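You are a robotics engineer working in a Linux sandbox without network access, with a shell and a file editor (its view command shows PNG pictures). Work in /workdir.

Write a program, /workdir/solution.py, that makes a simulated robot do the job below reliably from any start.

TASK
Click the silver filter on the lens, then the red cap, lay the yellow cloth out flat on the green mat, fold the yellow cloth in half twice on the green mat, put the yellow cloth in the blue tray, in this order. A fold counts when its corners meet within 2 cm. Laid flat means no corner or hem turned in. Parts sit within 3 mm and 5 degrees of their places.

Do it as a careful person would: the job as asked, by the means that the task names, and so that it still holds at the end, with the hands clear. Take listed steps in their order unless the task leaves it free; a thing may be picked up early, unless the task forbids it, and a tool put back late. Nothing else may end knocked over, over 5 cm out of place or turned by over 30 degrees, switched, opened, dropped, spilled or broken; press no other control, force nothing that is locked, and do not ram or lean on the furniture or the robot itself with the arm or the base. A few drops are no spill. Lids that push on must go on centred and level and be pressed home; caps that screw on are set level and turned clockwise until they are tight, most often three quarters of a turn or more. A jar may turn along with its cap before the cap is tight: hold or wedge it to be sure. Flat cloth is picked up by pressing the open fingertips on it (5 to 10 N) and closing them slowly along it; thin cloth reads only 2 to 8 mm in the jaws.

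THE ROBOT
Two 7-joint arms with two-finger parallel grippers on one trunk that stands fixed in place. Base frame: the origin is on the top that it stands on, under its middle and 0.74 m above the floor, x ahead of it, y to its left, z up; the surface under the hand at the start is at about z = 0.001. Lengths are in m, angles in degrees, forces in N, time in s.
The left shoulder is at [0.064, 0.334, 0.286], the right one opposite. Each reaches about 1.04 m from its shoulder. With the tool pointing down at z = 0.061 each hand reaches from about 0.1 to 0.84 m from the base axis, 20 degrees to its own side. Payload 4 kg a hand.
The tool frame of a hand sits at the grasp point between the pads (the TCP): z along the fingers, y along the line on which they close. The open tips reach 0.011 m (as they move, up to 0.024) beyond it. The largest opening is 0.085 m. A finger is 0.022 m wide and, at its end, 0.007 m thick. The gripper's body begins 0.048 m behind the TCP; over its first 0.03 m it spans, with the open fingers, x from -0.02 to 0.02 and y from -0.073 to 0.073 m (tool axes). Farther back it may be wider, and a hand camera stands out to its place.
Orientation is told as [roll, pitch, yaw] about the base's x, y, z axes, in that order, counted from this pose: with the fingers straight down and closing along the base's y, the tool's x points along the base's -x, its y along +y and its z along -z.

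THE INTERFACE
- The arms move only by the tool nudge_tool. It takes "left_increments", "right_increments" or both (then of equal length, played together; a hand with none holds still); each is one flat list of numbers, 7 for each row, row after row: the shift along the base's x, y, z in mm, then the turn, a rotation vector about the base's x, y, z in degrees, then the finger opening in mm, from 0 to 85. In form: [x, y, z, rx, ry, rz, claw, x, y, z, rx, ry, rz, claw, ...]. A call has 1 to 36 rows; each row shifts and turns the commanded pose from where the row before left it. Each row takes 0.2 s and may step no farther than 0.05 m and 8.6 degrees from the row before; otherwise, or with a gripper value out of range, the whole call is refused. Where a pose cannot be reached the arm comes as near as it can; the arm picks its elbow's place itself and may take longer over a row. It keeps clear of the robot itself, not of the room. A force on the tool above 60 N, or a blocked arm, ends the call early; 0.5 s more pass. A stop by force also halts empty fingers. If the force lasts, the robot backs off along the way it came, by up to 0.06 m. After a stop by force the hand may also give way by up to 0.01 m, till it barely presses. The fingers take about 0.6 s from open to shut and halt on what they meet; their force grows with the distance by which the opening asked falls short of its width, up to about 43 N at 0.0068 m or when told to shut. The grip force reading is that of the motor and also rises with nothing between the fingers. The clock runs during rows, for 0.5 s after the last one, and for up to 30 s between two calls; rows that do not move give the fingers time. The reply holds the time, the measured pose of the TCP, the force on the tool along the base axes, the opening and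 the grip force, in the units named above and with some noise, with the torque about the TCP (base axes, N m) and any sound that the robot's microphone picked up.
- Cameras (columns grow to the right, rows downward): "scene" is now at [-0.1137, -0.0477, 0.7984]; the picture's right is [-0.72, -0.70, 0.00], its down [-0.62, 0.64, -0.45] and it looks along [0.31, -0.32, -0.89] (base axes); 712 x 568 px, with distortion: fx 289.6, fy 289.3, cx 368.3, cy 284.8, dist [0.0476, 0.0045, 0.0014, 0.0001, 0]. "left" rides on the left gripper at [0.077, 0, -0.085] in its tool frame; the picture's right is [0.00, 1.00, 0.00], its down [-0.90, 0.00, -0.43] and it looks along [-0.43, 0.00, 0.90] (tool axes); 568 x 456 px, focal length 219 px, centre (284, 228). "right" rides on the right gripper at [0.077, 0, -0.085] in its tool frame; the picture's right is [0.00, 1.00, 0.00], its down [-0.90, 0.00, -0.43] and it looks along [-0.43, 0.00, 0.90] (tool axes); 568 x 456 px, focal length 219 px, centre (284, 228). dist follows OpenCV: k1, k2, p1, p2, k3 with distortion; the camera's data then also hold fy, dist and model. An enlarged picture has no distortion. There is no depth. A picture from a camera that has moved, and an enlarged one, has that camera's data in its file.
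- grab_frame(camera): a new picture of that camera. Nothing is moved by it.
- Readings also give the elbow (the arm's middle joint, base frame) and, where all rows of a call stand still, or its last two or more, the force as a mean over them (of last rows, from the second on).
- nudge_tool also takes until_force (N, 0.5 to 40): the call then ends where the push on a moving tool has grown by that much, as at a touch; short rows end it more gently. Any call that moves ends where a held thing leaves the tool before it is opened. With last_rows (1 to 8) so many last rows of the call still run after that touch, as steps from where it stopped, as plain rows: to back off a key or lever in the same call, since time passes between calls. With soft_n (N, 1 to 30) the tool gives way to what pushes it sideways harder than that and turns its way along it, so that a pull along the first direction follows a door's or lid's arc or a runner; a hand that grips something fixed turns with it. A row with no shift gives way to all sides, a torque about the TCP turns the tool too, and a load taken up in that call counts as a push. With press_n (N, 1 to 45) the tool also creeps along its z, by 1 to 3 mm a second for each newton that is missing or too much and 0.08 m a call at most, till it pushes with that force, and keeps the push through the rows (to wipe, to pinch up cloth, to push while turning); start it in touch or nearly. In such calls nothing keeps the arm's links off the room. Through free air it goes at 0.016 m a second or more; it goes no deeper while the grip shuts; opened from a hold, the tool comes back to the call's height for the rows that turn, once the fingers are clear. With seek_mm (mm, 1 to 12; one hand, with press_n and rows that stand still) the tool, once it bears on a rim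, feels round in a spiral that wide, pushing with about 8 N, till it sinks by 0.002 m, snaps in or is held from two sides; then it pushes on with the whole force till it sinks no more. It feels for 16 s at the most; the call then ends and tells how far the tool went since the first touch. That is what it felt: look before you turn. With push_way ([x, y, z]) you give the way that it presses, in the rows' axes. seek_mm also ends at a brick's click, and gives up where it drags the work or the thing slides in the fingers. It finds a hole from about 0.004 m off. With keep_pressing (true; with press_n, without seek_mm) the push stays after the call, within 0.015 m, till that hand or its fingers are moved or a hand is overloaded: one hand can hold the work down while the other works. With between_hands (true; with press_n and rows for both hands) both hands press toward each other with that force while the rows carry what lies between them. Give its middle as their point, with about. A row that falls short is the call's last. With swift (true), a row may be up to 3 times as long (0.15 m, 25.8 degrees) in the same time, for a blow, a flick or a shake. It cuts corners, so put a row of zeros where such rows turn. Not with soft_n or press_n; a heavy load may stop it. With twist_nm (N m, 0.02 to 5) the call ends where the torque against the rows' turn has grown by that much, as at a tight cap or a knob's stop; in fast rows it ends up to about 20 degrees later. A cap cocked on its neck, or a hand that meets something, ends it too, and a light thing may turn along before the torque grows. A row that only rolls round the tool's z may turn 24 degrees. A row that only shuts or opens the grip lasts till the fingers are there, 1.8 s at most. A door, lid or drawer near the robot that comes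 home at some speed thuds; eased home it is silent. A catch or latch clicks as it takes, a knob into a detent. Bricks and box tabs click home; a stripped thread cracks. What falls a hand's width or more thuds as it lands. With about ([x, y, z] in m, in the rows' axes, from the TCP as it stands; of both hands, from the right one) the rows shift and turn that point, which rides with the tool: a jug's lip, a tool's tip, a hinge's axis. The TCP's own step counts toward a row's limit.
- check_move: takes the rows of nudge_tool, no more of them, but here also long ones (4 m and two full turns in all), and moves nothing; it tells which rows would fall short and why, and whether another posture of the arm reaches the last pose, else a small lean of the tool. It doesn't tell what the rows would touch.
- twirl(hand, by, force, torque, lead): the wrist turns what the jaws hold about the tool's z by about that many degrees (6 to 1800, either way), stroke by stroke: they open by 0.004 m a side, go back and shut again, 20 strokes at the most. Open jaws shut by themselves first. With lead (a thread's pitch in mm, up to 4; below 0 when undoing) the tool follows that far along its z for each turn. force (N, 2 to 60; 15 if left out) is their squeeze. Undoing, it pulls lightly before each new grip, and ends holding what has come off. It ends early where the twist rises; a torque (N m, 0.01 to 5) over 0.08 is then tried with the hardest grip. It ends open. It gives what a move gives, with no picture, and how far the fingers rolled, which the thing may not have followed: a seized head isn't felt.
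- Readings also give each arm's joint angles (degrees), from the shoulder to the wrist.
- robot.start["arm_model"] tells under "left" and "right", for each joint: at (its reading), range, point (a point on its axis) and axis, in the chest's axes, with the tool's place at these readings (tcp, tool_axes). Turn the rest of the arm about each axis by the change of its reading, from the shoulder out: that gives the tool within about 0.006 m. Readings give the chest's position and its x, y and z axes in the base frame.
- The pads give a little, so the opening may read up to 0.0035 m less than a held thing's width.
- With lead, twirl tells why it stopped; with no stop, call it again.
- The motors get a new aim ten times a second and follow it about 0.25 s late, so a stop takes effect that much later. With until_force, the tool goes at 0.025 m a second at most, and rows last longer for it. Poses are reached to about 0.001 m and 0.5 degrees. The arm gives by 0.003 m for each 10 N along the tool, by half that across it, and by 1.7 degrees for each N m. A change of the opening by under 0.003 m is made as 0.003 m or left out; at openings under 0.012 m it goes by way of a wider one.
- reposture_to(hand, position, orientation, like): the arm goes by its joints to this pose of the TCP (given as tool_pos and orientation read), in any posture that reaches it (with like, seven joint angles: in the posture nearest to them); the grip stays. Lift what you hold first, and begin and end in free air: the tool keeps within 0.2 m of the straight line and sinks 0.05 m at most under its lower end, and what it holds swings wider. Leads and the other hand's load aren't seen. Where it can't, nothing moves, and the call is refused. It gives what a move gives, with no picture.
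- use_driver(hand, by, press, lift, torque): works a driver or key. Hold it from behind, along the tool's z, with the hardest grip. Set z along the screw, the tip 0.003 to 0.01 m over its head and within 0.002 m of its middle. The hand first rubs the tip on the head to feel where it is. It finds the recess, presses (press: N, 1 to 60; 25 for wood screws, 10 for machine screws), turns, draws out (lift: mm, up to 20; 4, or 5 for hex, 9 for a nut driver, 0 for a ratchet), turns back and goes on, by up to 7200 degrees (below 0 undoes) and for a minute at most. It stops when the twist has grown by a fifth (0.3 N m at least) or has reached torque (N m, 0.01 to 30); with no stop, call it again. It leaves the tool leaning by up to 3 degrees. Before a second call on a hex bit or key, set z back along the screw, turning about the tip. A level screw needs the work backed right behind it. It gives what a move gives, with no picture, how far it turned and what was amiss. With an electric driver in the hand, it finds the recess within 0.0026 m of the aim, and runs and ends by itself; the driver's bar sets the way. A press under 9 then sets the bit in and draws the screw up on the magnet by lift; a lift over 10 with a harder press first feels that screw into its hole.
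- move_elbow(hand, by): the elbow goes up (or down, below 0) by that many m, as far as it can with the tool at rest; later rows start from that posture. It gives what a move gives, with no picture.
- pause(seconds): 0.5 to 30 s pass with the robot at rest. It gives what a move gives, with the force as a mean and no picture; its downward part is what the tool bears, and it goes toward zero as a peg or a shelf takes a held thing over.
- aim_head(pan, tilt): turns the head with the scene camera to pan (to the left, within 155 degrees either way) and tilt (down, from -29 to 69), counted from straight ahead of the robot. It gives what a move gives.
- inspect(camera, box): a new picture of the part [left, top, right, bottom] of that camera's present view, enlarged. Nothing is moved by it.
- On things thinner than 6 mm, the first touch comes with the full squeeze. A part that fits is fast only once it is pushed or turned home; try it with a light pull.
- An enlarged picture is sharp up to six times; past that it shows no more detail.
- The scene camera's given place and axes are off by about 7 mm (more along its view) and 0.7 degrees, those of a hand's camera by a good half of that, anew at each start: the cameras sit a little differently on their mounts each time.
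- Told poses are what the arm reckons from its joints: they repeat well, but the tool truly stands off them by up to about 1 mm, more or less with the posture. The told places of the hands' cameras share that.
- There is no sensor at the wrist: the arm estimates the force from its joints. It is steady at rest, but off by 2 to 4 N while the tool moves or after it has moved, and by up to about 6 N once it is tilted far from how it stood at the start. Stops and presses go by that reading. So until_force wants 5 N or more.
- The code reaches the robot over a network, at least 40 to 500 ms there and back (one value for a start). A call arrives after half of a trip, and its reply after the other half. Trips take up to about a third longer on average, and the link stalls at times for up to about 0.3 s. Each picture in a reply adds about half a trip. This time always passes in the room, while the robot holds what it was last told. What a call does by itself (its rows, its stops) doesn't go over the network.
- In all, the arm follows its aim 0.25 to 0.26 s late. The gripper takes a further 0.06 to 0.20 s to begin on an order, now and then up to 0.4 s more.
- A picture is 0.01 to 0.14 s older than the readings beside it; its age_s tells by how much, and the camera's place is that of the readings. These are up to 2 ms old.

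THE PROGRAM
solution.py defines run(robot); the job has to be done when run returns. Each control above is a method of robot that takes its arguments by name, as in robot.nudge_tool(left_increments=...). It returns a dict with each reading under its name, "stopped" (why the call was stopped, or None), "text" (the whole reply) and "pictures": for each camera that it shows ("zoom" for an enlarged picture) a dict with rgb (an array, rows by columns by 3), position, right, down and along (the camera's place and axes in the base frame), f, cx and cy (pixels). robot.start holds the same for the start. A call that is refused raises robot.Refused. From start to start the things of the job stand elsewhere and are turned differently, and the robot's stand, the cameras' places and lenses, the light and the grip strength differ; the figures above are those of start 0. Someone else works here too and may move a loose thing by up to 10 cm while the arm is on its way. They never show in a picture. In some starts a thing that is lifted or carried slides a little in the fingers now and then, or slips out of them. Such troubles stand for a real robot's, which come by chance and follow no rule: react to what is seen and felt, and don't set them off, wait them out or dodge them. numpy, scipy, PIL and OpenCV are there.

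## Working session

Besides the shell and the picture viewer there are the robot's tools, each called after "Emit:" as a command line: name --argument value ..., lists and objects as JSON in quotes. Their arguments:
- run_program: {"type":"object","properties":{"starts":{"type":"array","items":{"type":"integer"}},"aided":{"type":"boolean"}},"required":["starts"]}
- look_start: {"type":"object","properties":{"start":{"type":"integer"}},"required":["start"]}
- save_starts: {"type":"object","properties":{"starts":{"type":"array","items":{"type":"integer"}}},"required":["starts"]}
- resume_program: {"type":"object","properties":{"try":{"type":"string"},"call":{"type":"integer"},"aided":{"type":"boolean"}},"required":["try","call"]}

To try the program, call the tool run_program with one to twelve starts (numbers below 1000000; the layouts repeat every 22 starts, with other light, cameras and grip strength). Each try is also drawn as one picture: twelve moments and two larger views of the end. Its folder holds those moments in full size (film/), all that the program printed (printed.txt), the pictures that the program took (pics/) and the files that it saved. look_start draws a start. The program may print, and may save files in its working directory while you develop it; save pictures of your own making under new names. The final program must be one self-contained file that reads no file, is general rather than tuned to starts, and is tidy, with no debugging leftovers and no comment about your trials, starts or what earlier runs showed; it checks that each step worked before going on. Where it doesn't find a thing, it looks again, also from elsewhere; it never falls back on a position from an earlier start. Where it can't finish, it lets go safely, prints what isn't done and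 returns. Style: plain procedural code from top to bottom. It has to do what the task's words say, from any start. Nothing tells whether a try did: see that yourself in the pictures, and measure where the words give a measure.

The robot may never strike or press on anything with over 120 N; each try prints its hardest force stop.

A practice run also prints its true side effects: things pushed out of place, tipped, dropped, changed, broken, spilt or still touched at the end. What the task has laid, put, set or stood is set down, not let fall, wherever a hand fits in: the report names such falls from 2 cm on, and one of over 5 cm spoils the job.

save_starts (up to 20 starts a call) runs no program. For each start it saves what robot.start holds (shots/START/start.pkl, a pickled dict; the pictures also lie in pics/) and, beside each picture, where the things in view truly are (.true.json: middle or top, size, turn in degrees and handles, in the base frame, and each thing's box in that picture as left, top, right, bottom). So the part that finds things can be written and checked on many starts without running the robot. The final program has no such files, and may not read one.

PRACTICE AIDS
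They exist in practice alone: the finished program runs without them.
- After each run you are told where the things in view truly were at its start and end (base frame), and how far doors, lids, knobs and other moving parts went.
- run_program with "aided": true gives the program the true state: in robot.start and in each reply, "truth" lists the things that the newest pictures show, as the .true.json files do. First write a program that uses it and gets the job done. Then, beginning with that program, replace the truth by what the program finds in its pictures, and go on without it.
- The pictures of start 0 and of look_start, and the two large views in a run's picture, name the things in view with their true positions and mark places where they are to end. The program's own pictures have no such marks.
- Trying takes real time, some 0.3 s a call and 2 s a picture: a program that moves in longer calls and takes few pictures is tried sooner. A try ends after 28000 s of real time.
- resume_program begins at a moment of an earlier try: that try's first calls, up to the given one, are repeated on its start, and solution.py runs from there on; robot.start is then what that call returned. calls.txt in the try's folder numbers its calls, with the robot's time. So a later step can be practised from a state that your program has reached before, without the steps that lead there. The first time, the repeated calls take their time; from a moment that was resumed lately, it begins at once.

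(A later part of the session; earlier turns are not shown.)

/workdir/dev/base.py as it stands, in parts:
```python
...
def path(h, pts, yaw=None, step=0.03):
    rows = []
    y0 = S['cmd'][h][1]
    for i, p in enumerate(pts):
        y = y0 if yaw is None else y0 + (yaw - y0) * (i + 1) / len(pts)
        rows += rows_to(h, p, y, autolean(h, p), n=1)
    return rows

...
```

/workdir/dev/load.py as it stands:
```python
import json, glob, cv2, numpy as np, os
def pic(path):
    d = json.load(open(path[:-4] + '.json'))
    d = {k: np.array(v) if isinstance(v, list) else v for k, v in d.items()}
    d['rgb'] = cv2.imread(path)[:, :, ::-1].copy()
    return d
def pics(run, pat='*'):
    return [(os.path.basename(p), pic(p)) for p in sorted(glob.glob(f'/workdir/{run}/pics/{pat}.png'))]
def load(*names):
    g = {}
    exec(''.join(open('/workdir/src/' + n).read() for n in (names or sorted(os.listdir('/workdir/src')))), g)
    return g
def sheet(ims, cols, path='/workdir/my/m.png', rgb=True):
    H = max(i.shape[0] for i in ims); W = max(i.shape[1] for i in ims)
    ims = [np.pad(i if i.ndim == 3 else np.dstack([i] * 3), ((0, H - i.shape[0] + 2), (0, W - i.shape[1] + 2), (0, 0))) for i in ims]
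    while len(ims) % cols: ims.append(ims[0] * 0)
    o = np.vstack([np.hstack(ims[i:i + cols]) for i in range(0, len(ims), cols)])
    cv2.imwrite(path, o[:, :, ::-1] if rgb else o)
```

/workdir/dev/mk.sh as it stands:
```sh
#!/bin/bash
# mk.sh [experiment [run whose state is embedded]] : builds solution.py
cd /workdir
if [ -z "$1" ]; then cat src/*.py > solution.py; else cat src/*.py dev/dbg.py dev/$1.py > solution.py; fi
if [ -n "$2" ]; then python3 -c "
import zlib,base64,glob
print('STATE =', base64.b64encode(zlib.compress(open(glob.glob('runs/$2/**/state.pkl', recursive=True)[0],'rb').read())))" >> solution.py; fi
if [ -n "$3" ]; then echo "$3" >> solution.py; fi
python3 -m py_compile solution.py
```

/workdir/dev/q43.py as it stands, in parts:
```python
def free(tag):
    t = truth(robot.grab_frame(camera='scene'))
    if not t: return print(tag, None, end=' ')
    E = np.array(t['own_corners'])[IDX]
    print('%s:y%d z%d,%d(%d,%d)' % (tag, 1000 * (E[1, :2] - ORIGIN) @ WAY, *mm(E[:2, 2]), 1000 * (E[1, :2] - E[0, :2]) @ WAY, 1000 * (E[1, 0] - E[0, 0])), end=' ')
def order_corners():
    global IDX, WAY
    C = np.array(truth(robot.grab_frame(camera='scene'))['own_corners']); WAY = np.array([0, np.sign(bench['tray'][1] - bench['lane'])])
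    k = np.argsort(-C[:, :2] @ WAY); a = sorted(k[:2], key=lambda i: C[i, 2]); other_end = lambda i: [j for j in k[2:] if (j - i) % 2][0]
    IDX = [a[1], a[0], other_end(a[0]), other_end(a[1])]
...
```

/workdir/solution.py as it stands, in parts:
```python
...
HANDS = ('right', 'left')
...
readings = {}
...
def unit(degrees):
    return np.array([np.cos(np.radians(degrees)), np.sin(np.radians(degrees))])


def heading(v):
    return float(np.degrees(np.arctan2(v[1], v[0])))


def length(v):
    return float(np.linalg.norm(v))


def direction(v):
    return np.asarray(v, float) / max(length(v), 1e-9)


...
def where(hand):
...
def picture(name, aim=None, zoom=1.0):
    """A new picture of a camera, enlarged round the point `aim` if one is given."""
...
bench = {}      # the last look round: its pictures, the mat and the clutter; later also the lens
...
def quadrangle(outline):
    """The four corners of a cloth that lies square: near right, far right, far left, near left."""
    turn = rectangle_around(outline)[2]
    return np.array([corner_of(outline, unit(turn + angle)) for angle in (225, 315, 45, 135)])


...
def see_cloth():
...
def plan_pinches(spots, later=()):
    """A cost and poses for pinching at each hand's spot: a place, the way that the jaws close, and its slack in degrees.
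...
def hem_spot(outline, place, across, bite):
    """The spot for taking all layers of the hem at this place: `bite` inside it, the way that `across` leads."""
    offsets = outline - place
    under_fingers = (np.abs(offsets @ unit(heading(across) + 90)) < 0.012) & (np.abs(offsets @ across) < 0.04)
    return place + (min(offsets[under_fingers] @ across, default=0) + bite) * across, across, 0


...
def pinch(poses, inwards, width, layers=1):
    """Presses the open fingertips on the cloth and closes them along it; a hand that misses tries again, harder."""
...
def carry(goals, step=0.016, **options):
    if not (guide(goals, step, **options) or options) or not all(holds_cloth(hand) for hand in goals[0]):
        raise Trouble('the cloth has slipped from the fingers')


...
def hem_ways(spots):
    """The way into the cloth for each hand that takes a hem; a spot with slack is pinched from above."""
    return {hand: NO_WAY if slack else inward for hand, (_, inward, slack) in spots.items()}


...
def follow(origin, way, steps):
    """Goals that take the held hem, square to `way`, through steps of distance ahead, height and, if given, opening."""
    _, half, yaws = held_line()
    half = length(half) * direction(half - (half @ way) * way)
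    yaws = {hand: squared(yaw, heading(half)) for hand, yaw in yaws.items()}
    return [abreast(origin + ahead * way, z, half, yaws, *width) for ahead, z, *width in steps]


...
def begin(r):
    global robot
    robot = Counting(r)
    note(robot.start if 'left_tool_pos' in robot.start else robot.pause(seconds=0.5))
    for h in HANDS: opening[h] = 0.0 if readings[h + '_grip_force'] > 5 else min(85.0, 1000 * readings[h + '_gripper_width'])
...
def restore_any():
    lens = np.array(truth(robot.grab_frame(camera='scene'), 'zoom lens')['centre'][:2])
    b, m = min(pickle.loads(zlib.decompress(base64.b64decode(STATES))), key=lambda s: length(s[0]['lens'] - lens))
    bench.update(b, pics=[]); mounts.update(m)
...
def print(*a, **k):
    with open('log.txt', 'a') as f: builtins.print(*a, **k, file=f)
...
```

```bash
cd /workdir; cat dev/lg.py dev/fs.py dev/dbg.py; python3 dev/lg.py 112 | cut -c1-220; python3 dev/lg.py 116 | cut -c1-240; diff dev/src_v6/e_cloth.py src/e_cloth.py | grep '^<' | tail -75
```

```text
import sys,glob,re,ast,numpy as np,itertools,os
def gaps(C,pairs): 
    C=np.array(C); return '%d/%d'%(max(np.linalg.norm((C[i]-C[j])[:2]) for i,j in pairs),max(np.linalg.norm(C[i]-C[j]) for i,j in pairs))
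def g(C,op):
    if op is None: return ''
    if op<0.33: return gaps(C,list(itertools.combinations(range(4),2)))
    if 0.45<op<0.56: return min((gaps(C,p) for p in ([(0,1),(2,3)],[(0,3),(1,2)])),key=lambda s:int(s.split('/')[0]))
    return ''
for R in sorted(glob.glob('/workdir/runs/%s_*'%sys.argv[1]),key=lambda r:int(r.split('start')[1])):
    f=R+'/log.txt'; out=[]
    if not os.path.exists(f): f=R+'/printed.txt'
    for l in open(f):
        l=l.strip()
        m=re.search(r'see_cloth (#\d+ )?\(a([\d.]+),\[.*?\],(.*)\)$',l)
        if m:
            t=ast.literal_eval(m[3]); out.append('%s%s'%((m[1] or '').strip()+':',m[2][:4])+(('<%s>'%g(t[1],t[0])).replace('<>','') if t else '')); continue
        m=re.match(r'TRUE (\w+) (\S+) (\S+)',l)
        if m and m[1] in ('landed','released','pinched','hanging','laid','down'): continue
        if m: out.append(m[1]+('<%s>'%g(ast.literal_eval(m[2]),float(m[3])) if m[2]!='None' else '?')); continue
        m=re.match(r'(draw_open|lay_out|fold|into_tray|untwist) \[.*?\] (.*)',l)
        if m: out.append(m[1][0].upper()+re.sub(r'\[\d+(, \d+)?\]| ','',m[2])[:90].replace("miss['left']",'ml').replace("miss['right']",'mr').replace("miss['right','left']",'mb')); continue
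        if l.startswith('FLAW'): out.append(l.split()[1]); continue
        if l.startswith('ELBOW'): out.append('e'+l.split()[1]); continue
        if l.startswith(('HANDS','TRUE [')): continue
        if l.startswith('!'):
            if "['heard: snap']" in l or "['hardest press" in l: continue
            out.append('!{'+re.sub(r'stopped in row|; the commanded.*|hand|the ','',l[l.index('['):])[2:90].strip()+'}'); continue
        if 'click_on' in l: out.append(l.split()[2][0]+l.split()[3]); continue
        out.append('{'+re.sub(r'\[\(\[.*','',l)[:100]+'}')
    print(R.split('start')[1]+'|',' '.join(out))
import sys,glob,re,ast,numpy as np
# per fold: corners relative to the right hand's landing place: (ahead, aside, z)
for R in sorted(glob.glob('/workdir/runs/%s_*'%sys.argv[1]),key=lambda r:int(r.split('start')[1])):
    L=[l.strip() for l in open(R+'/log.txt')]
    for i,l in enumerate(L):
        if not l.startswith('HANDS'): continue
        hr,hl,er,el,way=map(np.array,ast.literal_eval(l.split()[1])); way=way/1000
        second=abs(way[1])>0.7
        if second!=(sys.argv[2]=='2'): continue
        h,e=(hl,el) if second else (hr,er)
        side=np.array([-way[1],way[0]]); side*=np.sign(side@(hr+hl-2*h))
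        st=[]
        for m in L[i-1:]:
            q=re.match(r'TRUE (\w+) (\[\S+)',m) or re.search(r'(see_cloth).*,(\[\[.*\]\])\)\)',m)
            if q: st.append((q[1],np.array(ast.literal_eval(q[2]))))
            if 'see_cloth' in m: break
        ref=st[0][1]; order=np.argsort(ref[:,2])
        o=e
        print(R.split('start')[1].ljust(2),'hand %d,%d'%((h-o)@way,(h-o)@side),''.join(l.split()[2:]),end=" ")
        for n,C in st:
            idx=range(4) if second else [k for k in range(4) if np.linalg.norm(ref[k,:2]-e)<120]
            print('|',n[0],' '.join('%d,%d,%d'%((C[k,:2]-o)@way,(C[k,:2]-o)@side,C[k,2]) for k in idx),end=" ")
        print()

np.set_printoptions(precision=4, suppress=True, linewidth=200)
_play = play
def play(rows, **options):
    ok = _play(rows, **options)
    extra = [l for l in readings['text'].split('\n') if not l.startswith(('time', 'left_', 'right_', 'chest', 'head', 'left joints', 'right joints'))]
    extra = [e for e in extra if not e.startswith('hardest press')]
    if [e for e in extra if not e.startswith("stops so")] and 'as much as was asked' not in extra[0]: print('   !', readings['time'], str([e for e in extra if not e.startswith("stops so")])[:200])
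    return ok
def say(h, tag=''):
    r = readings
    print(tag, 't', r['time'], h, where(h), 'F', r[h + '_force'], 'w', r[h + '_gripper_width'], r[h + '_grip_force'], 'q', r[h + '_joint angles'])
def truth(r, name='yellow cloth'):
    for t in r.get('truth', []):
        if t['name'] == name: return t
def begin(r):
    global robot
    robot = Counting(r)
    note(robot.start if 'left_tool_pos' in robot.start else robot.pause(seconds=0.5))
    for h in HANDS: opening[h] = 0.0 if readings[h + '_grip_force'] > 5 else min(85.0, 1000 * readings[h + '_gripper_width'])
def trace(name, show=None):
    f = globals()[name]
    def w(*a, **k):
        r = f(*a, **k)
        print('  %.0f' % readings.get('time', 0), name, show(r, *a, **k) if show else r)
        return r
    globals()[name] = w
def tc(tag=''):
    t = truth(robot.grab_frame(camera='scene'))
    if t: print('  TRUE', tag, t['own_corners'], t['lies_open'], t['top_z'])
def rp(p): return [round(float(v), 3) for v in p[:3]] + [round(float(v)) for v in p[3:]]
def hs(): return [(rp(where(h)), readings[h + '_gripper_width'], readings[h + '_grip_force']) for h in HANDS]
def quick_survey():
    pics = [dict(robot.start['pictures'][n], name=n) for n in ('scene', 'left', 'right')]
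    park('left'); pics += [overhead('right', (0.3, -0.25), 90)]
    bench.update(mat=calibrate(pics, rough_mat(pics)), clutter=clutter(pics), pics=pics)
    bench['lens'] = np.array(truth(robot.start, 'zoom lens')['centre'][:2])
import pickle, zlib, base64
def save_state():
    pickle.dump(({k: v for k, v in bench.items() if k not in ('pics', 'views', 'scene')}, mounts), open('state.pkl', 'wb'))
def restore():
    b, m = pickle.loads(zlib.decompress(base64.b64decode(STATE)))
    bench.update(b, pics=[]); mounts.update(m)
def scene_zoom(p, mag=2.5):
    P = dict(robot.grab_frame(camera='scene')['pictures']['scene'], name='scene') if 'SC' not in globals() else SC
    globals()['SC'] = P
    u = to_pixels(P, np.array(p, float)); s = np.array([712, 568]) / mag
    c = np.clip(u - s / 2, 0, [712, 568] - s)
    t = truth(robot.inspect(camera='scene', box=[int(v) for v in (*c, *(c + s))]))
    if t: print('  TRUE', t['own_corners'], t['lies_open'], t['top_z'])
_T = Trouble
class Trouble(_T):
    def __init__(s, m):
        super().__init__(m); print('  TROUBLE %.0f' % readings.get('time', 0), m, str(hs()).replace(' ', ''))
def mm(a): return (1000 * np.array(a)).round().astype(int).tolist()
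def watch_cloth(limit=99):
    n = [0]
    def sc(O):
        t = truth(robot.grab_frame(camera='scene')); save_state()
        Q = quadrangle(O); n[0] += 1
        out = 'a%.3f' % area_of(O), mm(np.linalg.norm(Q - np.roll(Q, -1, 0), axis=1)), t and (t['lies_open'], mm(t['own_corners']))
        out = str(out).replace(' ', '').replace("'", '')
        if n[0] > limit: print('  see_cloth', out); raise KeyError
        return '#%d ' % CALLS[0] + out
    trace('see_cloth', lambda r: sc(r))
    _p = pinch
    def p(poses, *a):
        import sys
        f = sys._getframe(1); nm = f.f_code.co_name
        if nm == 'lay_along': nm = 'lay_out' if f.f_locals['track'][0][1] == 0.3 else 'draw_open'
        if nm.startswith('fold'): nm = 'fold'
        print('   ', nm, str([(*mm(q[:2]), *rp(q)[3:]) for q in poses.values()]).replace(' ', ''), ''.join('h' if np.any(v) else 'f' for v in a[0].values()) if nm in ('draw_open', 'untwist') else '', end=' ')
        _p(poses, *a); print([round(1e4 * readings[h + '_gripper_width']) for h in poses])
    globals()['pinch'] = p
    _l = let_go
    def l(inw, width=46, lift=0.08, **o):
        if lift == 0.02: print('miss', list(inw), end=' ')
        _l(inw, width, lift, **o)
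    globals()['let_go'] = l
    _d = put_cloth_down
    def d():
        import sys
        if not isinstance(sys.exc_info()[1], _T):
            import traceback; print('  REFUSED', sys.exc_info()[1], [f.name for f in traceback.extract_tb(sys.exc_info()[2])])
        _d()
    globals()['put_cloth_down'] = d
CALLS = [0]
class Counting:
    def __init__(s, r): s.r = r; s.start = r.start; s.Refused = r.Refused
    def __getattr__(s, n):
        def f(**k):
            out = getattr(s.r, n)(**k); CALLS[0] += 1
            return out
        return f
def tcs(tag=''):
    t = truth(robot.grab_frame(camera='scene'))
    print('  TRUE', tag, t and str(mm(t['own_corners'])).replace(' ', ''), t and t['lies_open'])
def restore_any():
    lens = np.array(truth(robot.grab_frame(camera='scene'), 'zoom lens')['centre'][:2])
    b, m = min(pickle.loads(zlib.decompress(base64.b64decode(STATES))), key=lambda s: length(s[0]['lens'] - lens))
    bench.update(b, pics=[]); mounts.update(m)
0| #24:0.44 Dff #46:0.73 Dhf #72:0.85 L #95:1.00 Dhh #117:1.01 Dhhml #158:0.48<15/15> F!491.2['stoppedinrow11(righthand):theforceonthetoolpasseditslimitat64N(thereadingsarefroma {miss ['right'] [44, 228]} !{2 (right ): h
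1| #24:0.43 Dff !{3 (right ): held thing left tool} {TROUBLE 114 the cloth has slipped from the fingers } #42:0.42 Dhf #64:0.79 Dhf #88:0.71 L #110:1.00 Dhh #138:0.51<13/17> F #185:0.28<24/36> {rejected} I {TROUBLE 630 t
2| #24:0.44 Dff #46:0.84 L #68:1.02 Dhh !{18 (left ): held thing left tool} #96:0.52<8/8> {TROUBLE 290 the cloth's corners are out of reach } #104:0.52<8/8> {TROUBLE 305 the cloth's corners are out of reach } #112:0.52<8
4| #24:0.42 DffmrmrmrTROUBLE130thefingersdidnotcatchthecloth[([0.2,-0. #51:0.41 Dhf #73:0.67 Dhf #99:0.88 L #123:0.96 Dhh #145:0.90 L #167:1.00 Dhh !{17 (right ): held thing left tool} #195:0.50<6/7> F :0.27<14/16> {LIMI
6| #24:0.42 Dff #46:0.76 L #69:1.00 Dhh #98:0.51<3/3> F #146:0.27<18/23> I {1 lies_in_tray True} end<21/21>
8| #24:0.43 Dff #46:0.72 Dhh #68:0.96 Dhf #90:0.80 Dffmr #116:0.77 L #138:1.00 Dhh #160:1.01 Dhh #189:0.51<22/22> F!553.0['righthandoutofreach,approachedasfarasthearmcan:row2(row2:thearmwouldmeettheotherar {[53, 38]} :0.
10| #24:0.43 Dff #50:0.82 L #72:1.01 Dhh #100:0.51<6/6> F #148:0.27<14/14> I {1 lies_in_tray True} end<16/16>
11| #24:0.42 Dff #48:0.83 L #69:0.98 Dhh #97:0.51<5/5> {TROUBLE 278 the cloth's corners are out of reach } #105:0.51<5/5> {TROUBLE 292 the cloth's corners are out of reach } #113:0.51<5/5> {TROUBLE 305 the cloth's corner
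12| #24:0.43 Dffmr #54:0.81 L #78:0.98 Dhh #106:0.51<3/3> F #154:0.27<32/32> I {1 lies_in_tray True} end<20/20>
15| #24:0.43 Dffmrmr !{13 (right ): held thing left tool} {TROUBLE 138 the cloth has slipped from the fingers } #53:0.31<398/398> Dhf #74:0.33 Uh #92:0.34 Dff #113:0.36 Dhf #135:0.34 Dff #157:0.24<318/318> Uf #174:0.29<3
17| #24:0.43 Dffmr #50:0.85 L #71:1.01 Dhh !{20 (left ): held thing left tool} #99:0.51<6/6> F #146:0.27<20/20> I {1 lies_in_tray True} end<18/21>
21| #25:0.45 Dffml #53:0.81 Dhh!198.3['lefthandoutofreach,approachedasfarasthearmcan:row1(row1:joint4atitsend(1isatthes {miss ['right', 'left']    ! 201.1 ['left hand out of reach, approached as far as the arm can: row 5
0| #24:0.44 Dffmr #50:0.73 Dff #72:0.72 Dff #94:0.87 L #115:0.97 Dhh #137:0.94 L #158:0.95 Dhh #180:0.93 L #201:1.04 Dhh :0.51<8/13> {LIMIT} end<8/13>
1| #24:0.43 Dffmr #50:0.79 L #72:0.99 Dhh #98:0.52<5/5> F #130:0.26<31/31> {rejected} I {1 lies_in_tray True} end<19/19>
2| #24:0.43 Dff #46:0.70 Dhf #70:0.83 L #93:0.99 Dhh #120:0.52<13/18> F #147:0.27<38/38> {rejected} I {1 lies_in_tray True} end<48/48>
4| #24:0.42 Dffmr {TROUBLE 133 the cloth has slipped from the fingers } #53:0.84 L #77:1.00 Dhh #103:0.51<3/3> F #135:0.26<22/22> I {1 lies_in_tray True} end<22/22>
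6| #24:0.42 Dffmr #50:0.82 L #72:1.00 Dhh #98:0.51<3/3> F #135:0.25<31/32> I {1 lies_in_tray True} end<34/35>
8| #24:0.43 Dff #50:0.79 L #73:1.01 Dhh #99:0.52<5/5> F #131:0.27<21/21> I {1 lies_in_tray True} end<15/15>
11| #24:0.42 Dff #48:0.82 L #70:0.97 Dhh #91:1.01 Dhh #118:0.49<17/17> F #155:0.26<45/45> I {1 lies_in_tray True} end<51/51>
12| #24:0.43 Dffmr #50:0.78 L #73:0.99 Dhh #95:1.00 Dhh #122:0.51<5/5> F #154:0.26<25/25> I {1 lies_in_tray True} end<13/13>
15| #24:0.43 Dffmr !{3 (right ): held thing left tool} {TROUBLE 119 the cloth has slipped from the fingers } #46:0.42 Dff #68:0.51<206/207> Dfh #90:0.61 Dff #116:0.96 L #139:1.01 Dhh #165:0.52<7/8> F #192:0.25<24/24> {rejected} I {1 lies_in
17| #24:0.43 Dff !{3 (right ): held thing left tool} {TROUBLE 115 the cloth has slipped from the fingers } #42:0.44 Dff #64:0.51<313/313> Dff !{5 (right ): held thing left tool} {TROUBLE 259 the cloth has slipped from the fingers } #83:0.50
20| #24:0.43 Dff #46:0.87 L #68:1.00 Dhh #89:1.04 Dhh #116:0.52<10/14> F #143:0.25<178/178> {rejected} I {1 lies_in_tray True} end<194/194>
21| #25:0.45 Dffml {TROUBLE 142 the cloth has slipped from the fingers } #52:0.80 Dhh !{left forearm leant on something, up to 67 N', 'hardest press of base, trunk or arm so fa} {TROUBLE 204 the cloth has slipped from the fingers } !{left f
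<     """Lifts the cloth by its far hem, lays the free half down with its hem at the far side, and the held half back over it."""
<     x, lane = bench['far'] - 0.005, bench['lane']
<     right, left = quadrangle(outline)[1:3]
<     tips = {hand: (corner, unit(heading(left - right) + bend), 90, True) for hand, corner, bend in zip(HANDS, (right, left), (45, 135))}
<     track = combing(x) + [(x - 0.225, 0.135)]
<     if not lay_along(track, outline, tips):
<         raise Trouble("the cloth's corners are out of reach")
<     for tries_left in reversed(range(3)):
<         ends = {hand: see_corner(hand, np.array([x - 0.01, lane + sign * SIDE / 2]), np.array([1, sign]), 0.07)
<                 for hand, sign in zip(HANDS, (-1, 1))}
<         hem = ends['left'][0] - ends['right'][0]
<         if all(whole for _, whole in ends.values()) and length(hem) > SIDE - 0.008 and abs(hem[0]) < 0.04 or not tries_left:
<         carry([abreast(np.array([along, lane]), z, half, yaws) for along, z in [(x - 0.1, 0.3)] + track[1:]])
< 
<     way = unit(heading(hem) - 90)
<     landing = ends['right'][0] + hem / 2 - 0.024 * way
<     half, yaws = direction(hem) * length(half), {hand: yaw + heading(hem) - heading(half) for hand, yaw in yaws.items()}
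< 
<     def stroke(steps):
<         return [abreast(landing + ahead / 1000 * way, z / 1000, half, yaws, *width) for ahead, z, *width in steps]
<     carry(stroke([(-75, 100), (-15, 30), (0, 16)]))
<     half += 0.01 * direction(half)
<     guide(stroke([(12, 35, 6)] * 3 + [(12, 16, 6), (12, 3, 6), (12, 3, 6), (12, 40, 6)]), 0.006)
< def iron(corner, way, along):
<     """Flattens the creased hem at a corner: one finger pins the cloth, the other strokes outward as the jaws open."""
<     plans = [plan_pinches({hand: (corner - 0.02 * way, way, 0)}) for hand in HANDS]
<     (hand, pose), = min(plans, key=lambda plan: plan[0])[1].items()
<     pose = at_height(pose, MAT_Z + 4 * LAYER / 1000)
<     park(other(hand))
<     rise(hand, 0.1)
<     swing(hand, backed_off(pose, 0.1))
<     for inset in (0.042, 0.012):
<         stroke = jaw_way(shifted(placed(pose, corner + inset * along - 0.085 * way), z=0.003), -way, 85, -4)[-2::-1]
<         move({hand: [stroke[0] + [0, 0, z, 0, 0, 0, 0] for z in (0.04, 0.04, 0.04, 0.012, 0.004)]}, 0.03)
<         move({hand: stroke[:1] * 3 + stroke + stroke[-1:]}, press_n=7, push_way=[0, 0, -1])
<         rise(hand, 0.045)
<     """Takes both layers at the end away from the tray, and turns that end over onto the other."""
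<     corners = quadrangle(outline)
<     order = (3, 2, 0, 1) if bench['tray'][1] < bench['lane'] else (1, 0, 2, 3)
<     held, ends = (dict(zip(HANDS, corners[list(pair)])) for pair in (order[:2], order[2:]))
<     way = direction(sum(ends.values()) - sum(held.values()))
<     along = {hand: direction(held[other(hand)] - held[hand]) for hand in HANDS}
<     insets = {hand: 0.025 if held[hand][0] > corners[:, 0].mean() else 0.045 for hand in HANDS}
<     spots = {hand: hem_spot(outline, held[hand] + insets[hand] * along[hand], way, 0.064) for hand in HANDS}
<     cost, poses = plan_pinches(spots, [{hand: [*(spots[hand][0] + 0.1 * way), 0.012, 0] for hand in HANDS}])
<     pinch(poses, hem_ways(spots), 72, 2)
< 
<     def targets(expected, within):
<         return {hand: see_corner(hand, expected[hand], way - along[hand], within)[0] for hand in HANDS}
< 
<     def between(ends):
<         return sum(ends[hand] + insets[hand] * along[hand] for hand in HANDS) / 2
< 
<     # Lifted straight up, the cloth draws its other end along, into easy reach.
<     middle, half, yaws = held_line()
<     carry([abreast(middle - 0.045 * way, 0.22, half, yaws)], 0.02)
<     ends = targets({hand: held[hand] + 0.18 * way for hand in HANDS}, 0.06)
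<     for steps, within in (([(0.19, 0.11)], 0.04), ([(0.14, 0.09), (0.09, 0.045)], 0.025)):
<         carry([abreast(between(ends) - behind * way, z, half, yaws) for behind, z in steps])
<         ends = targets(ends, within)
<         half = direction(ends['left'] - ends['right']) * length(half)
<     way = direction(way - (way @ direction(half)) * direction(half))
<     landing = between(ends) - 0.056 * way
< 
<     def stroke(steps):
<         return [abreast(landing + ahead / 1000 * way, MAT_Z + 0.004 + z / 1000, half, yaws, *width) for ahead, z, *width in steps]
< 
<     carry(stroke([(0, 7)]))
<     # The rear finger tips the standing hem over.
<     guide(stroke([(4, 7, 12), (14, 16, 24), (30, 30, 30), (50, 42, 30), (55, 70, 30)]), 0.009)
<     clear_hands()
<     for hand, sign in zip(HANDS, (1, -1)):
<         iron(ends[hand], way, sign * direction(half))
<     """Squeezes the tip where the four corners meet and draws the cloth over the rim, so that its layers stay on each other."""
<     tip, *beside = quadrangle(outline)[[1, 0, 2] if tray[1] < bench['lane'] else [2, 1, 3]]
```

```bash
cd /workdir; cat dev/t11.py dev/v.py dev/tv.py; ls runs/118_start11 runs/118_start11/pics; cat runs/118_start11/log.txt | cut -c1-250
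```

```text
# t11.py RUN scale starts.. : the four zooms round the second fold's release
import sys,glob,cv2,numpy as np,os,re
run,s=sys.argv[1],float(sys.argv[2]); rows=[]
for st in sys.argv[3:]:
    R='/workdir/runs/%s_start%s'%(run,st)
    fs=sorted(f for f in glob.glob(R+'/pics/*zoom.png'))
    ims=[]
    for f in fs[-4:]:
        v=cv2.resize(cv2.imread(f),(int(568*s),int(456*s)),interpolation=cv2.INTER_AREA); cv2.putText(v,st+' '+os.path.basename(f)[:-4],(3,14),0,0.45,(255,255,255)); ims.append(v)
    rows.append(np.hstack(ims))
cv2.imwrite('/workdir/my/m.png',np.vstack(rows))
# v.py RUN cols scale n1 n2 ... | 'zoom' : sheet of the program's pictures
import sys,glob,cv2,numpy as np,os
run,cols,s=sys.argv[1],int(sys.argv[2]),float(sys.argv[3]); ims=[]
fs=sorted(glob.glob(f'/workdir/runs/{run}/pics/*.png'))
sel=[]
for a in sys.argv[4:]:
    if a.isdigit(): sel+=[f for f in fs if int(os.path.basename(f).split('_')[0])==int(a)]
    else:
        k,*r=a.split(':'); L=[f for f in fs if k in os.path.basename(f)]; sel+=L[slice(*[int(x) if x else None for x in r])] if r else L
for f in sel:
    v=cv2.resize(cv2.imread(f),(int(568*s),int(456*s)),interpolation=cv2.INTER_AREA); cv2.putText(v,os.path.basename(f)[:-4],(3,14),0,0.45,(255,255,255)); ims.append(v)
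while len(ims)%cols: ims.append(0*ims[0])
cv2.imwrite('/workdir/my/m.png',np.vstack([np.hstack(ims[i:i+cols]) for i in range(0,len(ims),cols)]))
# tv.py RUN cols scale start:i,j,k ... : top views of the see_cloth looks (index from 0)
import sys; sys.path.insert(0,'/workdir/dev')
from load import *
import pickle,re
g=load(); globals().update(g)
ims=[]; s=float(sys.argv[3])
for a in sys.argv[4:]:
    st,idx=a.split(':'); run='runs/%s_start%s'%(sys.argv[1],st)
    b,m=pickle.load(open(run+'/state.pkl','rb')); mounts.update(m); bench.update(b)
    P=[dict(p,name=n[4:-4]) for n,p in pics(run) if n[4:-4] in ('right','left') and not n.startswith('000')]
    P=[p for p in P if p['position'][2]>0.3][7:]
    pairs=[(a,c) for a,c in zip(P,P[1:]) if abs(a['position'][1]-b['lane']-0.125)<0.03 and abs(c['position'][1]-b['lane']+0.095)<0.03 and abs(a['position'][0]-0.3)<0.02]
    for i in (map(int,idx.split(',')) if idx else range(len(pairs))):
        pts,v=top_view(pairs[i],(0.27,b['lane']),0.25,0.004)
        L=[l for l in open(run+'/log.txt') if re.match(r'\s+(draw_open|lay_out|fold|untwist|into_tray) |.*see_cloth',l)]
        k=[j for j,l in enumerate(L) if 'see_cloth' in l]
        v=np.ascontiguousarray(v.astype(np.uint8))
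        if i<len(k) and k[i]+1<len(L) and 'see_cloth' not in L[k[i]+1]:
            for q in re.findall(r'\((-?\d+),(-?\d+),(-?\d+),',L[k[i]+1]):
                c=np.array([int(q[0])-270+250,int(q[1])-1000*b['lane']+250]); d=22*unit(int(q[2])+90)
                cv2.line(v,tuple((c-d).astype(int)),tuple((c+d).astype(int)),(255,0,0),2)
        v=cv2.resize(v.astype(np.uint8)[::-1].copy(),None,fx=s,fy=s,interpolation=cv2.INTER_AREA); cv2.putText(v,'%s:%d'%(st,i),(3,14),0,0.45,(255,255,255)); ims.append(v)
sheet(ims,int(sys.argv[2]))
runs/118_start11:
calls.txt
film
film.png
log.txt
pics
printed.txt
solution.py
state.pkl

runs/118_start11/pics:
000_left.json
000_left.png
000_right.json
000_right.png
000_scene.json
000_scene.png
004_right.json
004_right.png
006_right.json
006_right.png
009_right.json
009_right.png
011_right.json
011_right.png
014_scene.json
014_scene.png
016_left.json
016_left.png
019_left.json
019_left.png
021_left.json
021_left.png
024_scene.json
024_scene.png
027_right.json
027_right.png
029_right.json
029_right.png
030_scene.json
030_scene.png
036_scene.json
036_scene.png
052_scene.json
052_scene.png
060_right.json
060_right.png
062_right.json
062_right.png
063_scene.json
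063_scene.png
068_scene.json
068_scene.png
081_scene.json
081_scene.png
088_right.json
088_right.png
090_right.json
090_right.png
091_scene.json
091_scene.png
095_scene.json
095_scene.png
105_zoom.json
105_zoom.png
106_zoom.json
106_zoom.png
109_scene.json
109_scene.png
115_scene.json
115_scene.png
119_right.json
119_right.png
122_right.json
122_right.png
123_scene.json
123_scene.png
128_scene.json
128_scene.png
137_zoom.json
137_zoom.png
138_zoom.json
138_zoom.png
139_scene.json
139_scene.png
141_scene.json
141_scene.png
146_zoom.json
146_zoom.png
147_zoom.json
147_zoom.png
149_scene.json
149_scene.png
154_right.json
154_right.png
156_right.json
156_right.png
157_scene.json
157_scene.png
159_right.json
159_right.png
162_scene.json
162_scene.png
174_right.json
174_right.png
175_scene.json
175_scene.png
F
  74 see_cloth #24 (a0.427,[200,338,139,311],(0.43,[[63,-529,15],[211,-664,3],[282,-356,3],[266,-253,11]]))
    draw_open [(97,-523,91,0,12),(236,-279,128,0,0)] ff [24, 37]
  145 see_cloth #49 (a1.002,[346,354,482,256],(0.94,[[118,-565,5],[464,-526,3],[421,-172,4],[151,-266,38]]))
    lay_out [(433,-500,95,0,0),(397,-206,98,0,0)]  [24, 24]
  202 see_cloth #73 (a1.003,[346,354,344,349],(0.98,[[112,-576,3],[462,-565,6],[464,-220,5],[116,-226,5]]))
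    draw_open [(428,-542,90,0,0),(427,-244,90,0,0)] hh [37, 41]
  FLAW r2
  FLAW l1
  TRUE landed [[455,-571,9],[438,-567,18],[433,-229,15],[447,-227,3]] 0.48
  HANDS [[435,-545],[423,-252],[460,-568],[446,-226],[999,42]] [27, 27] tries 1
  266 see_cloth #102 (a0.509,[177,345,173,360],(0.51,[[456,-571,3],[452,-568,5],[450,-225,9],[448,-225,3]]))
    fold [(300,-255,355,0,0),(419,-263,175,3,0)]  [75, 44]
  FLAW r0
  FLAW l2=18
  TRUE landed [[453,-256,3],[455,-274,5],[453,-282,27],[448,-282,13]] 0.25
  HANDS [[305,-285],[426,-286],[280,-254],[452,-256],[14,1000]] [41, 41] tries 1
  357 see_cloth #133 (a0.261,[183,179,171,162],(0.27,[[453,-256,3],[455,-274,4],[454,-262,6],[454,-264,5]]))
    into_tray [(284,-396,218,-5,-4)]  [41]
  1 lies_in_tray True
  TRUE end [[221,-737,5],[233,-753,7],[221,-750,10],[224,-749,8]] 0.27
```

```bash
cd /workdir; cat > dev/t24.py <<'E'
# t24.py RUN starts.. : left-hand look (first lay of fold 2), left zoom after release, top view after fold 1 and 2
import sys,glob,cv2,numpy as np,os,json
run=sys.argv[1]; rows=[]; s=0.62
for st in sys.argv[2:]:
    R='/workdir/runs/%s_start%s'%(run,st)
    fs=sorted(glob.glob(R+'/pics/*zoom.png')); ims=[]
    for f in fs[-4:]:
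        v=cv2.resize(cv2.imread(f),(int(568*s),int(456*s)),interpolation=cv2.INTER_AREA); cv2.putText(v,st+' '+os.path.basename(f)[:-4],(3,14),0,0.45,(255,255,255)); ims.append(v)
    rows.append(np.hstack(ims))
cv2.imwrite('/workdir/my/m.png',np.vstack(rows))
E
python3 dev/t24.py 118 11 4 1 12
```

```text
(no output)
```

View /workdir/my/m.png

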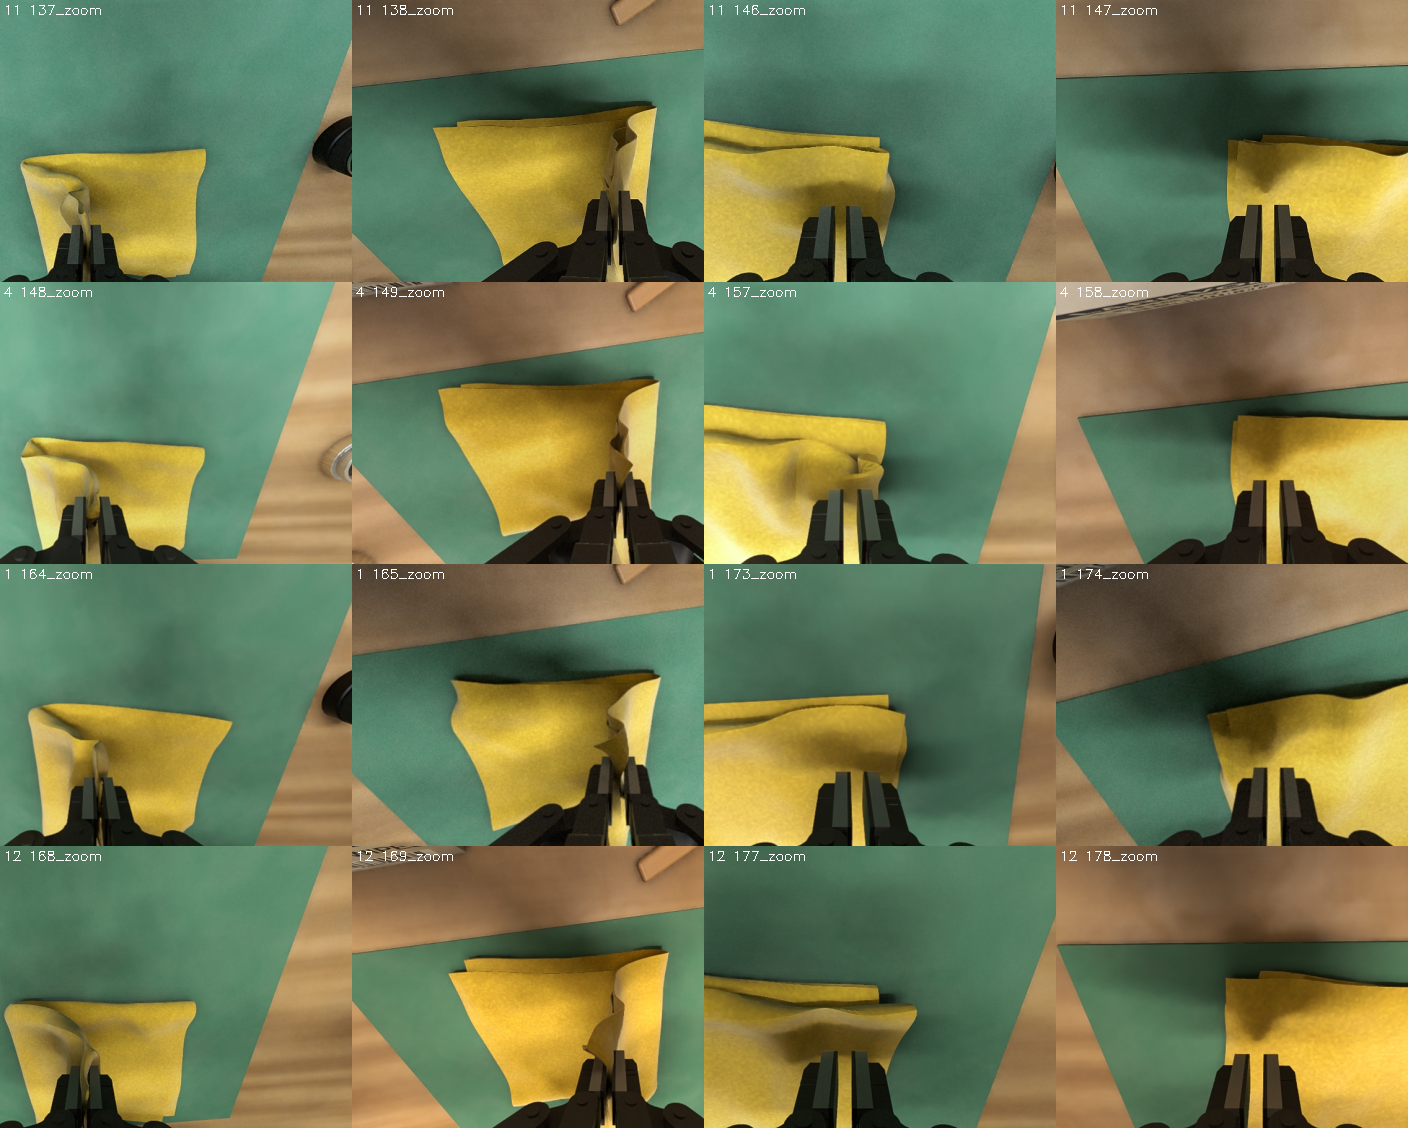

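```bash
cd /workdir; cat dev/q43.py dev/states.py; sed -n 1,140p src/c_parts.py
```

```text
def free(tag):
    t = truth(robot.grab_frame(camera='scene'))
    if not t: return print(tag, None, end=' ')
    E = np.array(t['own_corners'])[IDX]
    print('%s:y%d z%d,%d(%d,%d)' % (tag, 1000 * (E[1, :2] - ORIGIN) @ WAY, *mm(E[:2, 2]), 1000 * (E[1, :2] - E[0, :2]) @ WAY, 1000 * (E[1, 0] - E[0, 0])), end=' ')
def order_corners():
    global IDX, WAY
    C = np.array(truth(robot.grab_frame(camera='scene'))['own_corners']); WAY = np.array([0, np.sign(bench['tray'][1] - bench['lane'])])
    k = np.argsort(-C[:, :2] @ WAY); a = sorted(k[:2], key=lambda i: C[i, 2]); other_end = lambda i: [j for j in k[2:] if (j - i) % 2][0]
    IDX = [a[1], a[0], other_end(a[0]), other_end(a[1])]
BACK = [(-130, 345), (-110, 305), (-20, 290)]
TRACKS = [('J0', [[(-150, 200), (50, 298)], [(0, 310)], [(-90, 285), (-250, 185)]], 0.016),
          ('base', [[(-100, 300), (0, 340)], [(-5, 290), (-90, 247), (-233, 170)]], 0.016),
          ('Jhigh', [BACK + [(50, 298)], [(0, 315)], [(-90, 285), (-250, 185)]], 0.016),
          ('Jlow', [BACK + [(55, 285)], [(-20, 285), (-120, 255), (-260, 185)]], 0.016),
          ('Jfast', [BACK + [(50, 298)], [(0, 308), (-90, 280), (-250, 185)]], 0.048),
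          ('deep', [[(-100, 300), (0, 340)], [(-8, 230), (-120, 200), (-233, 160)]], 0.016),
          ('basefast', [[(-100, 300), (0, 340)], [(-5, 290), (-90, 247), (-233, 170)]], 0.048),
          ('noswing', [[(-100, 280), (-10, 312)], [(-5, 290), (-90, 247), (-233, 170)]], 0.016)]
def run(r):
    global ORIGIN, WAY
    begin(r); restore_any()
    outline = see_cloth(); order_corners()
    side = np.sign(bench['lane'] - bench['tray'][1])
    near, far = quadrangle(outline)[[3, 2] if side > 0 else [0, 1]]
    origin, span, along = (near + far) / 2, length(far - near), direction(far - near)
    way = side * unit(heading(along) + 90); ORIGIN, WAY = origin, way; free('strip')
    spots = {hand: hem_spot(outline, origin + sign * 0.06 * along, -way, 0.046) for hand, sign in zip(HANDS, (-1, 1))}
    cost, poses = plan_pinches(spots)
    pinch(poses, hem_ways(spots), 54, 2); print([readings[h + '_gripper_width'] for h in HANDS])
    carry(follow(origin, way, [(-0.08, 0.03)]))
    for name, parts, step in TRACKS:
        print(name.ljust(8), end=' ')
        for i, part in enumerate(parts):
            carry(follow(origin, way, np.array(part) / 1000), step if i else 0.02); free('%d,%d' % part[-1])
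        carry(follow(origin, way, [(-0.225, 0.135), (-0.15, 0.105)])); free('back'); print([readings[h + '_gripper_width'] for h in HANDS])
        picture('left', [*(origin + [0.07, -0.05]), 0], 1.5)
# states.py RUN_startN ... : appends a STATES table to solution.py
import sys,zlib,base64,pickle
T=[]
for r in sys.argv[1:]:
    b,m=pickle.load(open('/workdir/runs/%s/state.pkl'%r,'rb')); b.pop('views',0); b.pop('scene',0); T.append((b,m))
open('/workdir/solution.py','a').write('\nSTATES = %r\n'%base64.b64encode(zlib.compress(pickle.dumps(T))))


# ---------------------------------------------------------------- finding the lens, the filter and the cap

SIZE = {'lens': (0.023, 0.066), 'filter': (0.025, 0.022), 'cap': (0.025, 0.014)}      # radius, height
RIMS = {      # radius, depth under the top, and the arc that shows well, counted from the side away from the camera
    'lens': [(0.0212, 0, -90, 90)],
    'filter': [(0.0185, 0, -180, 180), (0.0213, 0, -70, 70)],
    'cap': [(0.025, 0, -104, 104), (0.025, 0.014, 112, 248)]}


def likeness(name, pic, places, top):
    """From 0 to 1: how well this picture shows the part at each of the places, with its top at this height."""
    radius, height = SIZE[name]
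    around = np.array([unit(angle) for angle in range(0, 360, 30)])
    far = (places - pic['position'][:2]) @ around.T > 0

    def ring(size, z):
        points = np.dstack([places[:, None] + size * around, np.broadcast_to(z, far.shape)])
        return sample(pic, points)
    outline = np.where(far, top, 0.0)
    outer, inner = ring(radius + 0.009, outline), ring(radius - 0.008, np.where(far, top, top - height))
    light = np.median(outer.sum(axis=2), axis=1)[:, None]
    if name == 'cap':
        score = is_red(inner).mean(axis=1) * (1 - is_red(outer).mean(axis=1))
    elif name == 'lens':
        glass = ring(0.011, top).astype(float)
        tint = np.minimum(0.5 + (glass[..., 2] > 1.1 * glass[..., 0]).mean(axis=1), 1)
        score = (inner.sum(axis=2) < 0.5 * light).mean(axis=1) * tint * is_bare(outer).mean(axis=1)
    else:
        glass, rim = ring(0.011, top).astype(float), ring(radius - 0.003, top).astype(float)
        silver = (rim[..., 2] > 0.62 * rim[..., 0]) & (rim.sum(axis=2) > 0.85 * light) & ~is_green(rim)
        score = (glass.sum(axis=2) < 0.7 * light).mean(axis=1) * silver.mean(axis=1) * is_bare(outer).mean(axis=1)
    return score * in_view(pic, np.column_stack([places, np.full(len(places), top)]))


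def find_part(name, pics, near=(0.2, -0.1), within=0.6, top=None):
    """The place where the pictures show the part, or None."""
    top = SIZE[name][1] if top is None else top
    points = grid(near, within, 0.0025, top)
    blobs = 0
    for pic in pics:
        view = sample(pic, points)
        odd = np.float32(is_red(view) if name == 'cap' else ~is_bare(view) | (view.sum(axis=2) < 260))
        blobs += (cv2.blur(odd, (11, 11)) > 0.6) & (cv2.blur(odd, (41, 41)) < 0.65) & in_view(pic, points)
    places = points[blobs >= min(2, len(pics))][:32000, :2]
    if len(places) == 0:
        return None
    score = np.sort([likeness(name, pic, places, top) for pic in pics], axis=0)[-3:].mean(axis=0)
    best = (score > 0.9 * score.max()) & (np.linalg.norm(places - places[np.argmax(score)], axis=1) < 0.015)
    return places[best].mean(axis=0) if score.max() > 0.55 else None


def rim_centre(name, pic, near):
    """The exact middle of a part's top, near this point, or None; the rim's size tells how far away it is."""
    cell, half = 0.00025, 0.04
    view = cv2.GaussianBlur(np.sqrt(sample(pic, grid(near, half, cell, near[2])).astype(np.float32)), (0, 0), 1.6)
    slopes = np.gradient(view, axis=(1, 0))
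    camera = camera_pose(pic)[0]
    away = near - camera
    rim = np.array([[*unit(heading(away) + angle), radius, depth]
                    for radius, depth, first, last in RIMS[name] for angle in np.arange(first + 2, last, 4)])
    outward = rim[:, :2]
    marks = (away[:2] + rim[:, 2:3] * outward) * away[2] / (away[2] - rim[:, 3:]) - away[:2]

    best = np.array([0.0, 0.0, 1.0])      # shift along x and y, and scale
    for steps, step in (((16, 16, 4), (6e-4, 6e-4, 0.02)), ((4, 4, 5), (2e-4, 2e-4, 0.005)), ((3, 3, 4), (6e-5, 6e-5, 0.0012))):
        tries = best + np.mgrid[[slice(-n, n + 1) for n in steps]].reshape(3, -1).T * step
        cells = np.float32((tries[:, None, :2] + tries[:, None, 2:] * marks + half) / cell)
        across = sum(cv2.remap(slope, cells, None, cv2.INTER_CUBIC) * part[:, None] for slope, part in zip(slopes, outward.T))
        edges = np.linalg.norm(across, axis=2)
        pick = np.argmax(np.sqrt(edges).mean(axis=1))
        best = tries[pick]
    if np.mean(edges[pick] > 0.15) < 0.75:
        return None
    return camera + (near + [best[0], best[1], 0] - camera) / best[2]


# ---------------------------------------------------------------- keeping clear

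HAND_BALLS = np.array([      # x, y, z from the fingertips in the tool's axes, and radius
    [0, 0.04, -0.018, 0.012], [0, -0.04, -0.018, 0.012], [0, 0.046, -0.048, 0.014], [0, -0.046, -0.048, 0.014],
    [0, 0.052, -0.09, 0.02], [0, -0.052, -0.09, 0.02], [0, 0, -0.105, 0.036], [0, 0, -0.15, 0.042],
    [0, 0, -0.2, 0.046], [0, 0, -0.26, 0.046], [0, 0, -0.33, 0.048],
    [0.078, 0, -0.125, 0.028], [0.045, 0, -0.2, 0.045], [-0.034, 0, -0.128, 0.028]])


def column(bottom, top, radius):
    around = radius * np.array([[*unit(angle), 0] for angle in range(0, 360, 15)])
    return np.vstack([middle + around for middle in np.linspace(bottom, top, int(length(np.subtract(top, bottom)) / 0.01) + 1)])


def robot_surfaces():
    """Points on the camera mast and on the arms' feet."""
    plate = np.mgrid[-0.11:0.075:20j, -0.026:0.026:6j, 0.087:0.107:3j].reshape(3, -1).T
    feet = [column([*foot, 0], [*foot, 0.33], 0.048) for foot in FOOT.values()]
    return np.vstack([column([0, 0, 0], [0, 0, 0.045], 0.052), column([0, 0, 0.05], [0, 0, 0.08], 0.04), plate,
                      column([0, 0, 0.11], [-0.1, 0, 0.75], 0.022), *feet])


def clutter(pics):
    """Points that may be filled by things on the bench: no picture sees the bare bench through them."""
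    ground = grid((0.25, 0), 1.0, 0.01, 0)
    filled, found = ground[..., 0] > 0.02, []
    for z in np.arange(0.015, 0.14, 0.02):
        points = ground + z * UP
        filled &= ~np.any([is_bare(sample(pic, points)) & in_view(pic, points) for pic in pics], axis=0)
        found.append(points[filled])
    return np.vstack(found)


def strains(poses, obstacles):
    """For the hands' poses: numbers that grow as joints near their limits, and arms near obstacles or each other."""
    balls, found = [], []
    for hand, pose in poses.items():
        shoulder, elbow, wrist, excess = arm_points(hand, pose)
        outer = np.vstack([np.column_stack([pose[:3] + HAND_BALLS[:, :3] @ tool_axes(pose).T, HAND_BALLS[:, 3]]),
                           np.linspace([*wrist, 0.046], [*elbow, 0.05], 6)])
        gaps = obstacles.query(outer[:, :3], distance_upper_bound=0.1)[0] - outer[:, 3]
        found += [excess, np.maximum(1 - gaps / 0.03, 0) ** 1.5]
        balls.append(np.vstack([outer, np.linspace([*elbow, 0.05], [*shoulder, 0.05], 7)[1:]]))
    if len(balls) == 2:
        a, b = balls
        gaps = np.linalg.norm(a[:, None, :3] - b[:, :3], axis=2) - a[:, 3:] - b[:, 3]
        found.append(np.maximum(1 - gaps.min(axis=1) / 0.045, 0) ** 1.5)
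    return np.concatenate(found)


def crowding(hand, poses, obstacles):
    return sum(np.sum(strains({hand: pose}, obstacles) ** 2) for pose in poses)


def eased(wanted, before, obstacles):
    """The wanted poses, leant and turned no more than the joints and the room ask, and close to the poses before."""
    def with_change(change):
        return {hand: wanted[hand] + [0, 0, 0, *part] for hand, part in zip(wanted, change.reshape(-1, 3))}

    start = np.concatenate([[0, *(before[hand] - wanted[hand])[4:]] for hand in wanted])

    def errors(step):
```

```bash
cd /workdir; python3 - <<'E'
s=open('dev/q43.py').read()
head=s[:s.index('BACK =')]
open('dev/q44.py','w').write(head+'''
BACK = [(-130, 345), (-100, 300)]
LOOK = [(-225, 135), (-150, 105)]
def run(r):
    global ORIGIN, WAY
    begin(r); restore_any()
    outline = see_cloth(); order_corners()
    side = np.sign(bench['lane'] - bench['tray'][1])
    near, far = quadrangle(outline)[[3, 2] if side > 0 else [0, 1]]
    origin, span, along = (near + far) / 2, length(far - near), direction(far - near)
    way = side * unit(heading(along) + 90); ORIGIN, WAY = origin, way; free('strip')
    spots = {hand: hem_spot(outline, origin + sign * 0.06 * along, -way, 0.046) for hand, sign in zip(HANDS, (-1, 1))}
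    cost, poses = plan_pinches(spots)
    pinch(poses, hem_ways(spots), 54, 2); print([readings[h + '_gripper_width'] for h in HANDS])
    carry(follow(origin, way, [(-0.08, 0.03)]))
    for name, parts in TRACKS:
        print(name.ljust(6), end=' ')
        for part in parts:
            step = part[-1] / 1000 if np.ndim(part[-1]) == 0 else 0.016
            part = [p for p in part if np.ndim(p)]
            try: carry(follow(origin, way, np.array(part) / 1000), step)
            except Trouble: pass
            free('%d,%d' % part[-1])
        print([readings[h + '_gripper_width'] for h in HANDS], np.round(where('left')[4:]))
        picture('left', [*(origin + [0.07, -0.05]), 0], 1.5)
''')
open('dev/x1.py','w').write('''
TRACKS = [('J', [[(-150, 200)], [(60, 293)], [(-15, 295)], [(-60, 287)], [(-100, 278)], [(-175, 229)], [(-250, 180)], LOOK]),
          ('drag', [[(-250, 140), (-290, 120)], [(-200, 125), (-170, 105)]]),
          ('Jlow', [BACK + [(100, 293)], [(25, 295), (-60, 278)], [(-190, 180)], [(-270, 70)], [(-200, 110), (-130, 105)]]),
          ('Jfast', [BACK + [(60, 293)], [(-15, 295), (-100, 278), (-250, 180), 48], LOOK]),
          ('comb', [[(-100, 300), (0, 340)], [(-5, 290)], [(-90, 247)], [(-233, 170)], [(-280, 130)], [(-200, 125), (-170, 105)]])]
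''')
E
dev/mk.sh q44; cat dev/x1.py >> solution.py; python3 dev/states.py 118_start11; grep -n "" runs/118_start11/calls.txt | sed -n 98,106p | cut -c1-150
```

```text
98:98 261.6 s reposture_to
99:99 261.8 s grab_frame
100:100 265.5 s reposture_to
101:101 265.6 s grab_frame
102:102 266.6 s grab_frame
103:103 279.7 s reposture_to
104:104 287.0 s reposture_to
105:105 288.5 s nudge_tool
106:106 288.6 s grab_frame
```

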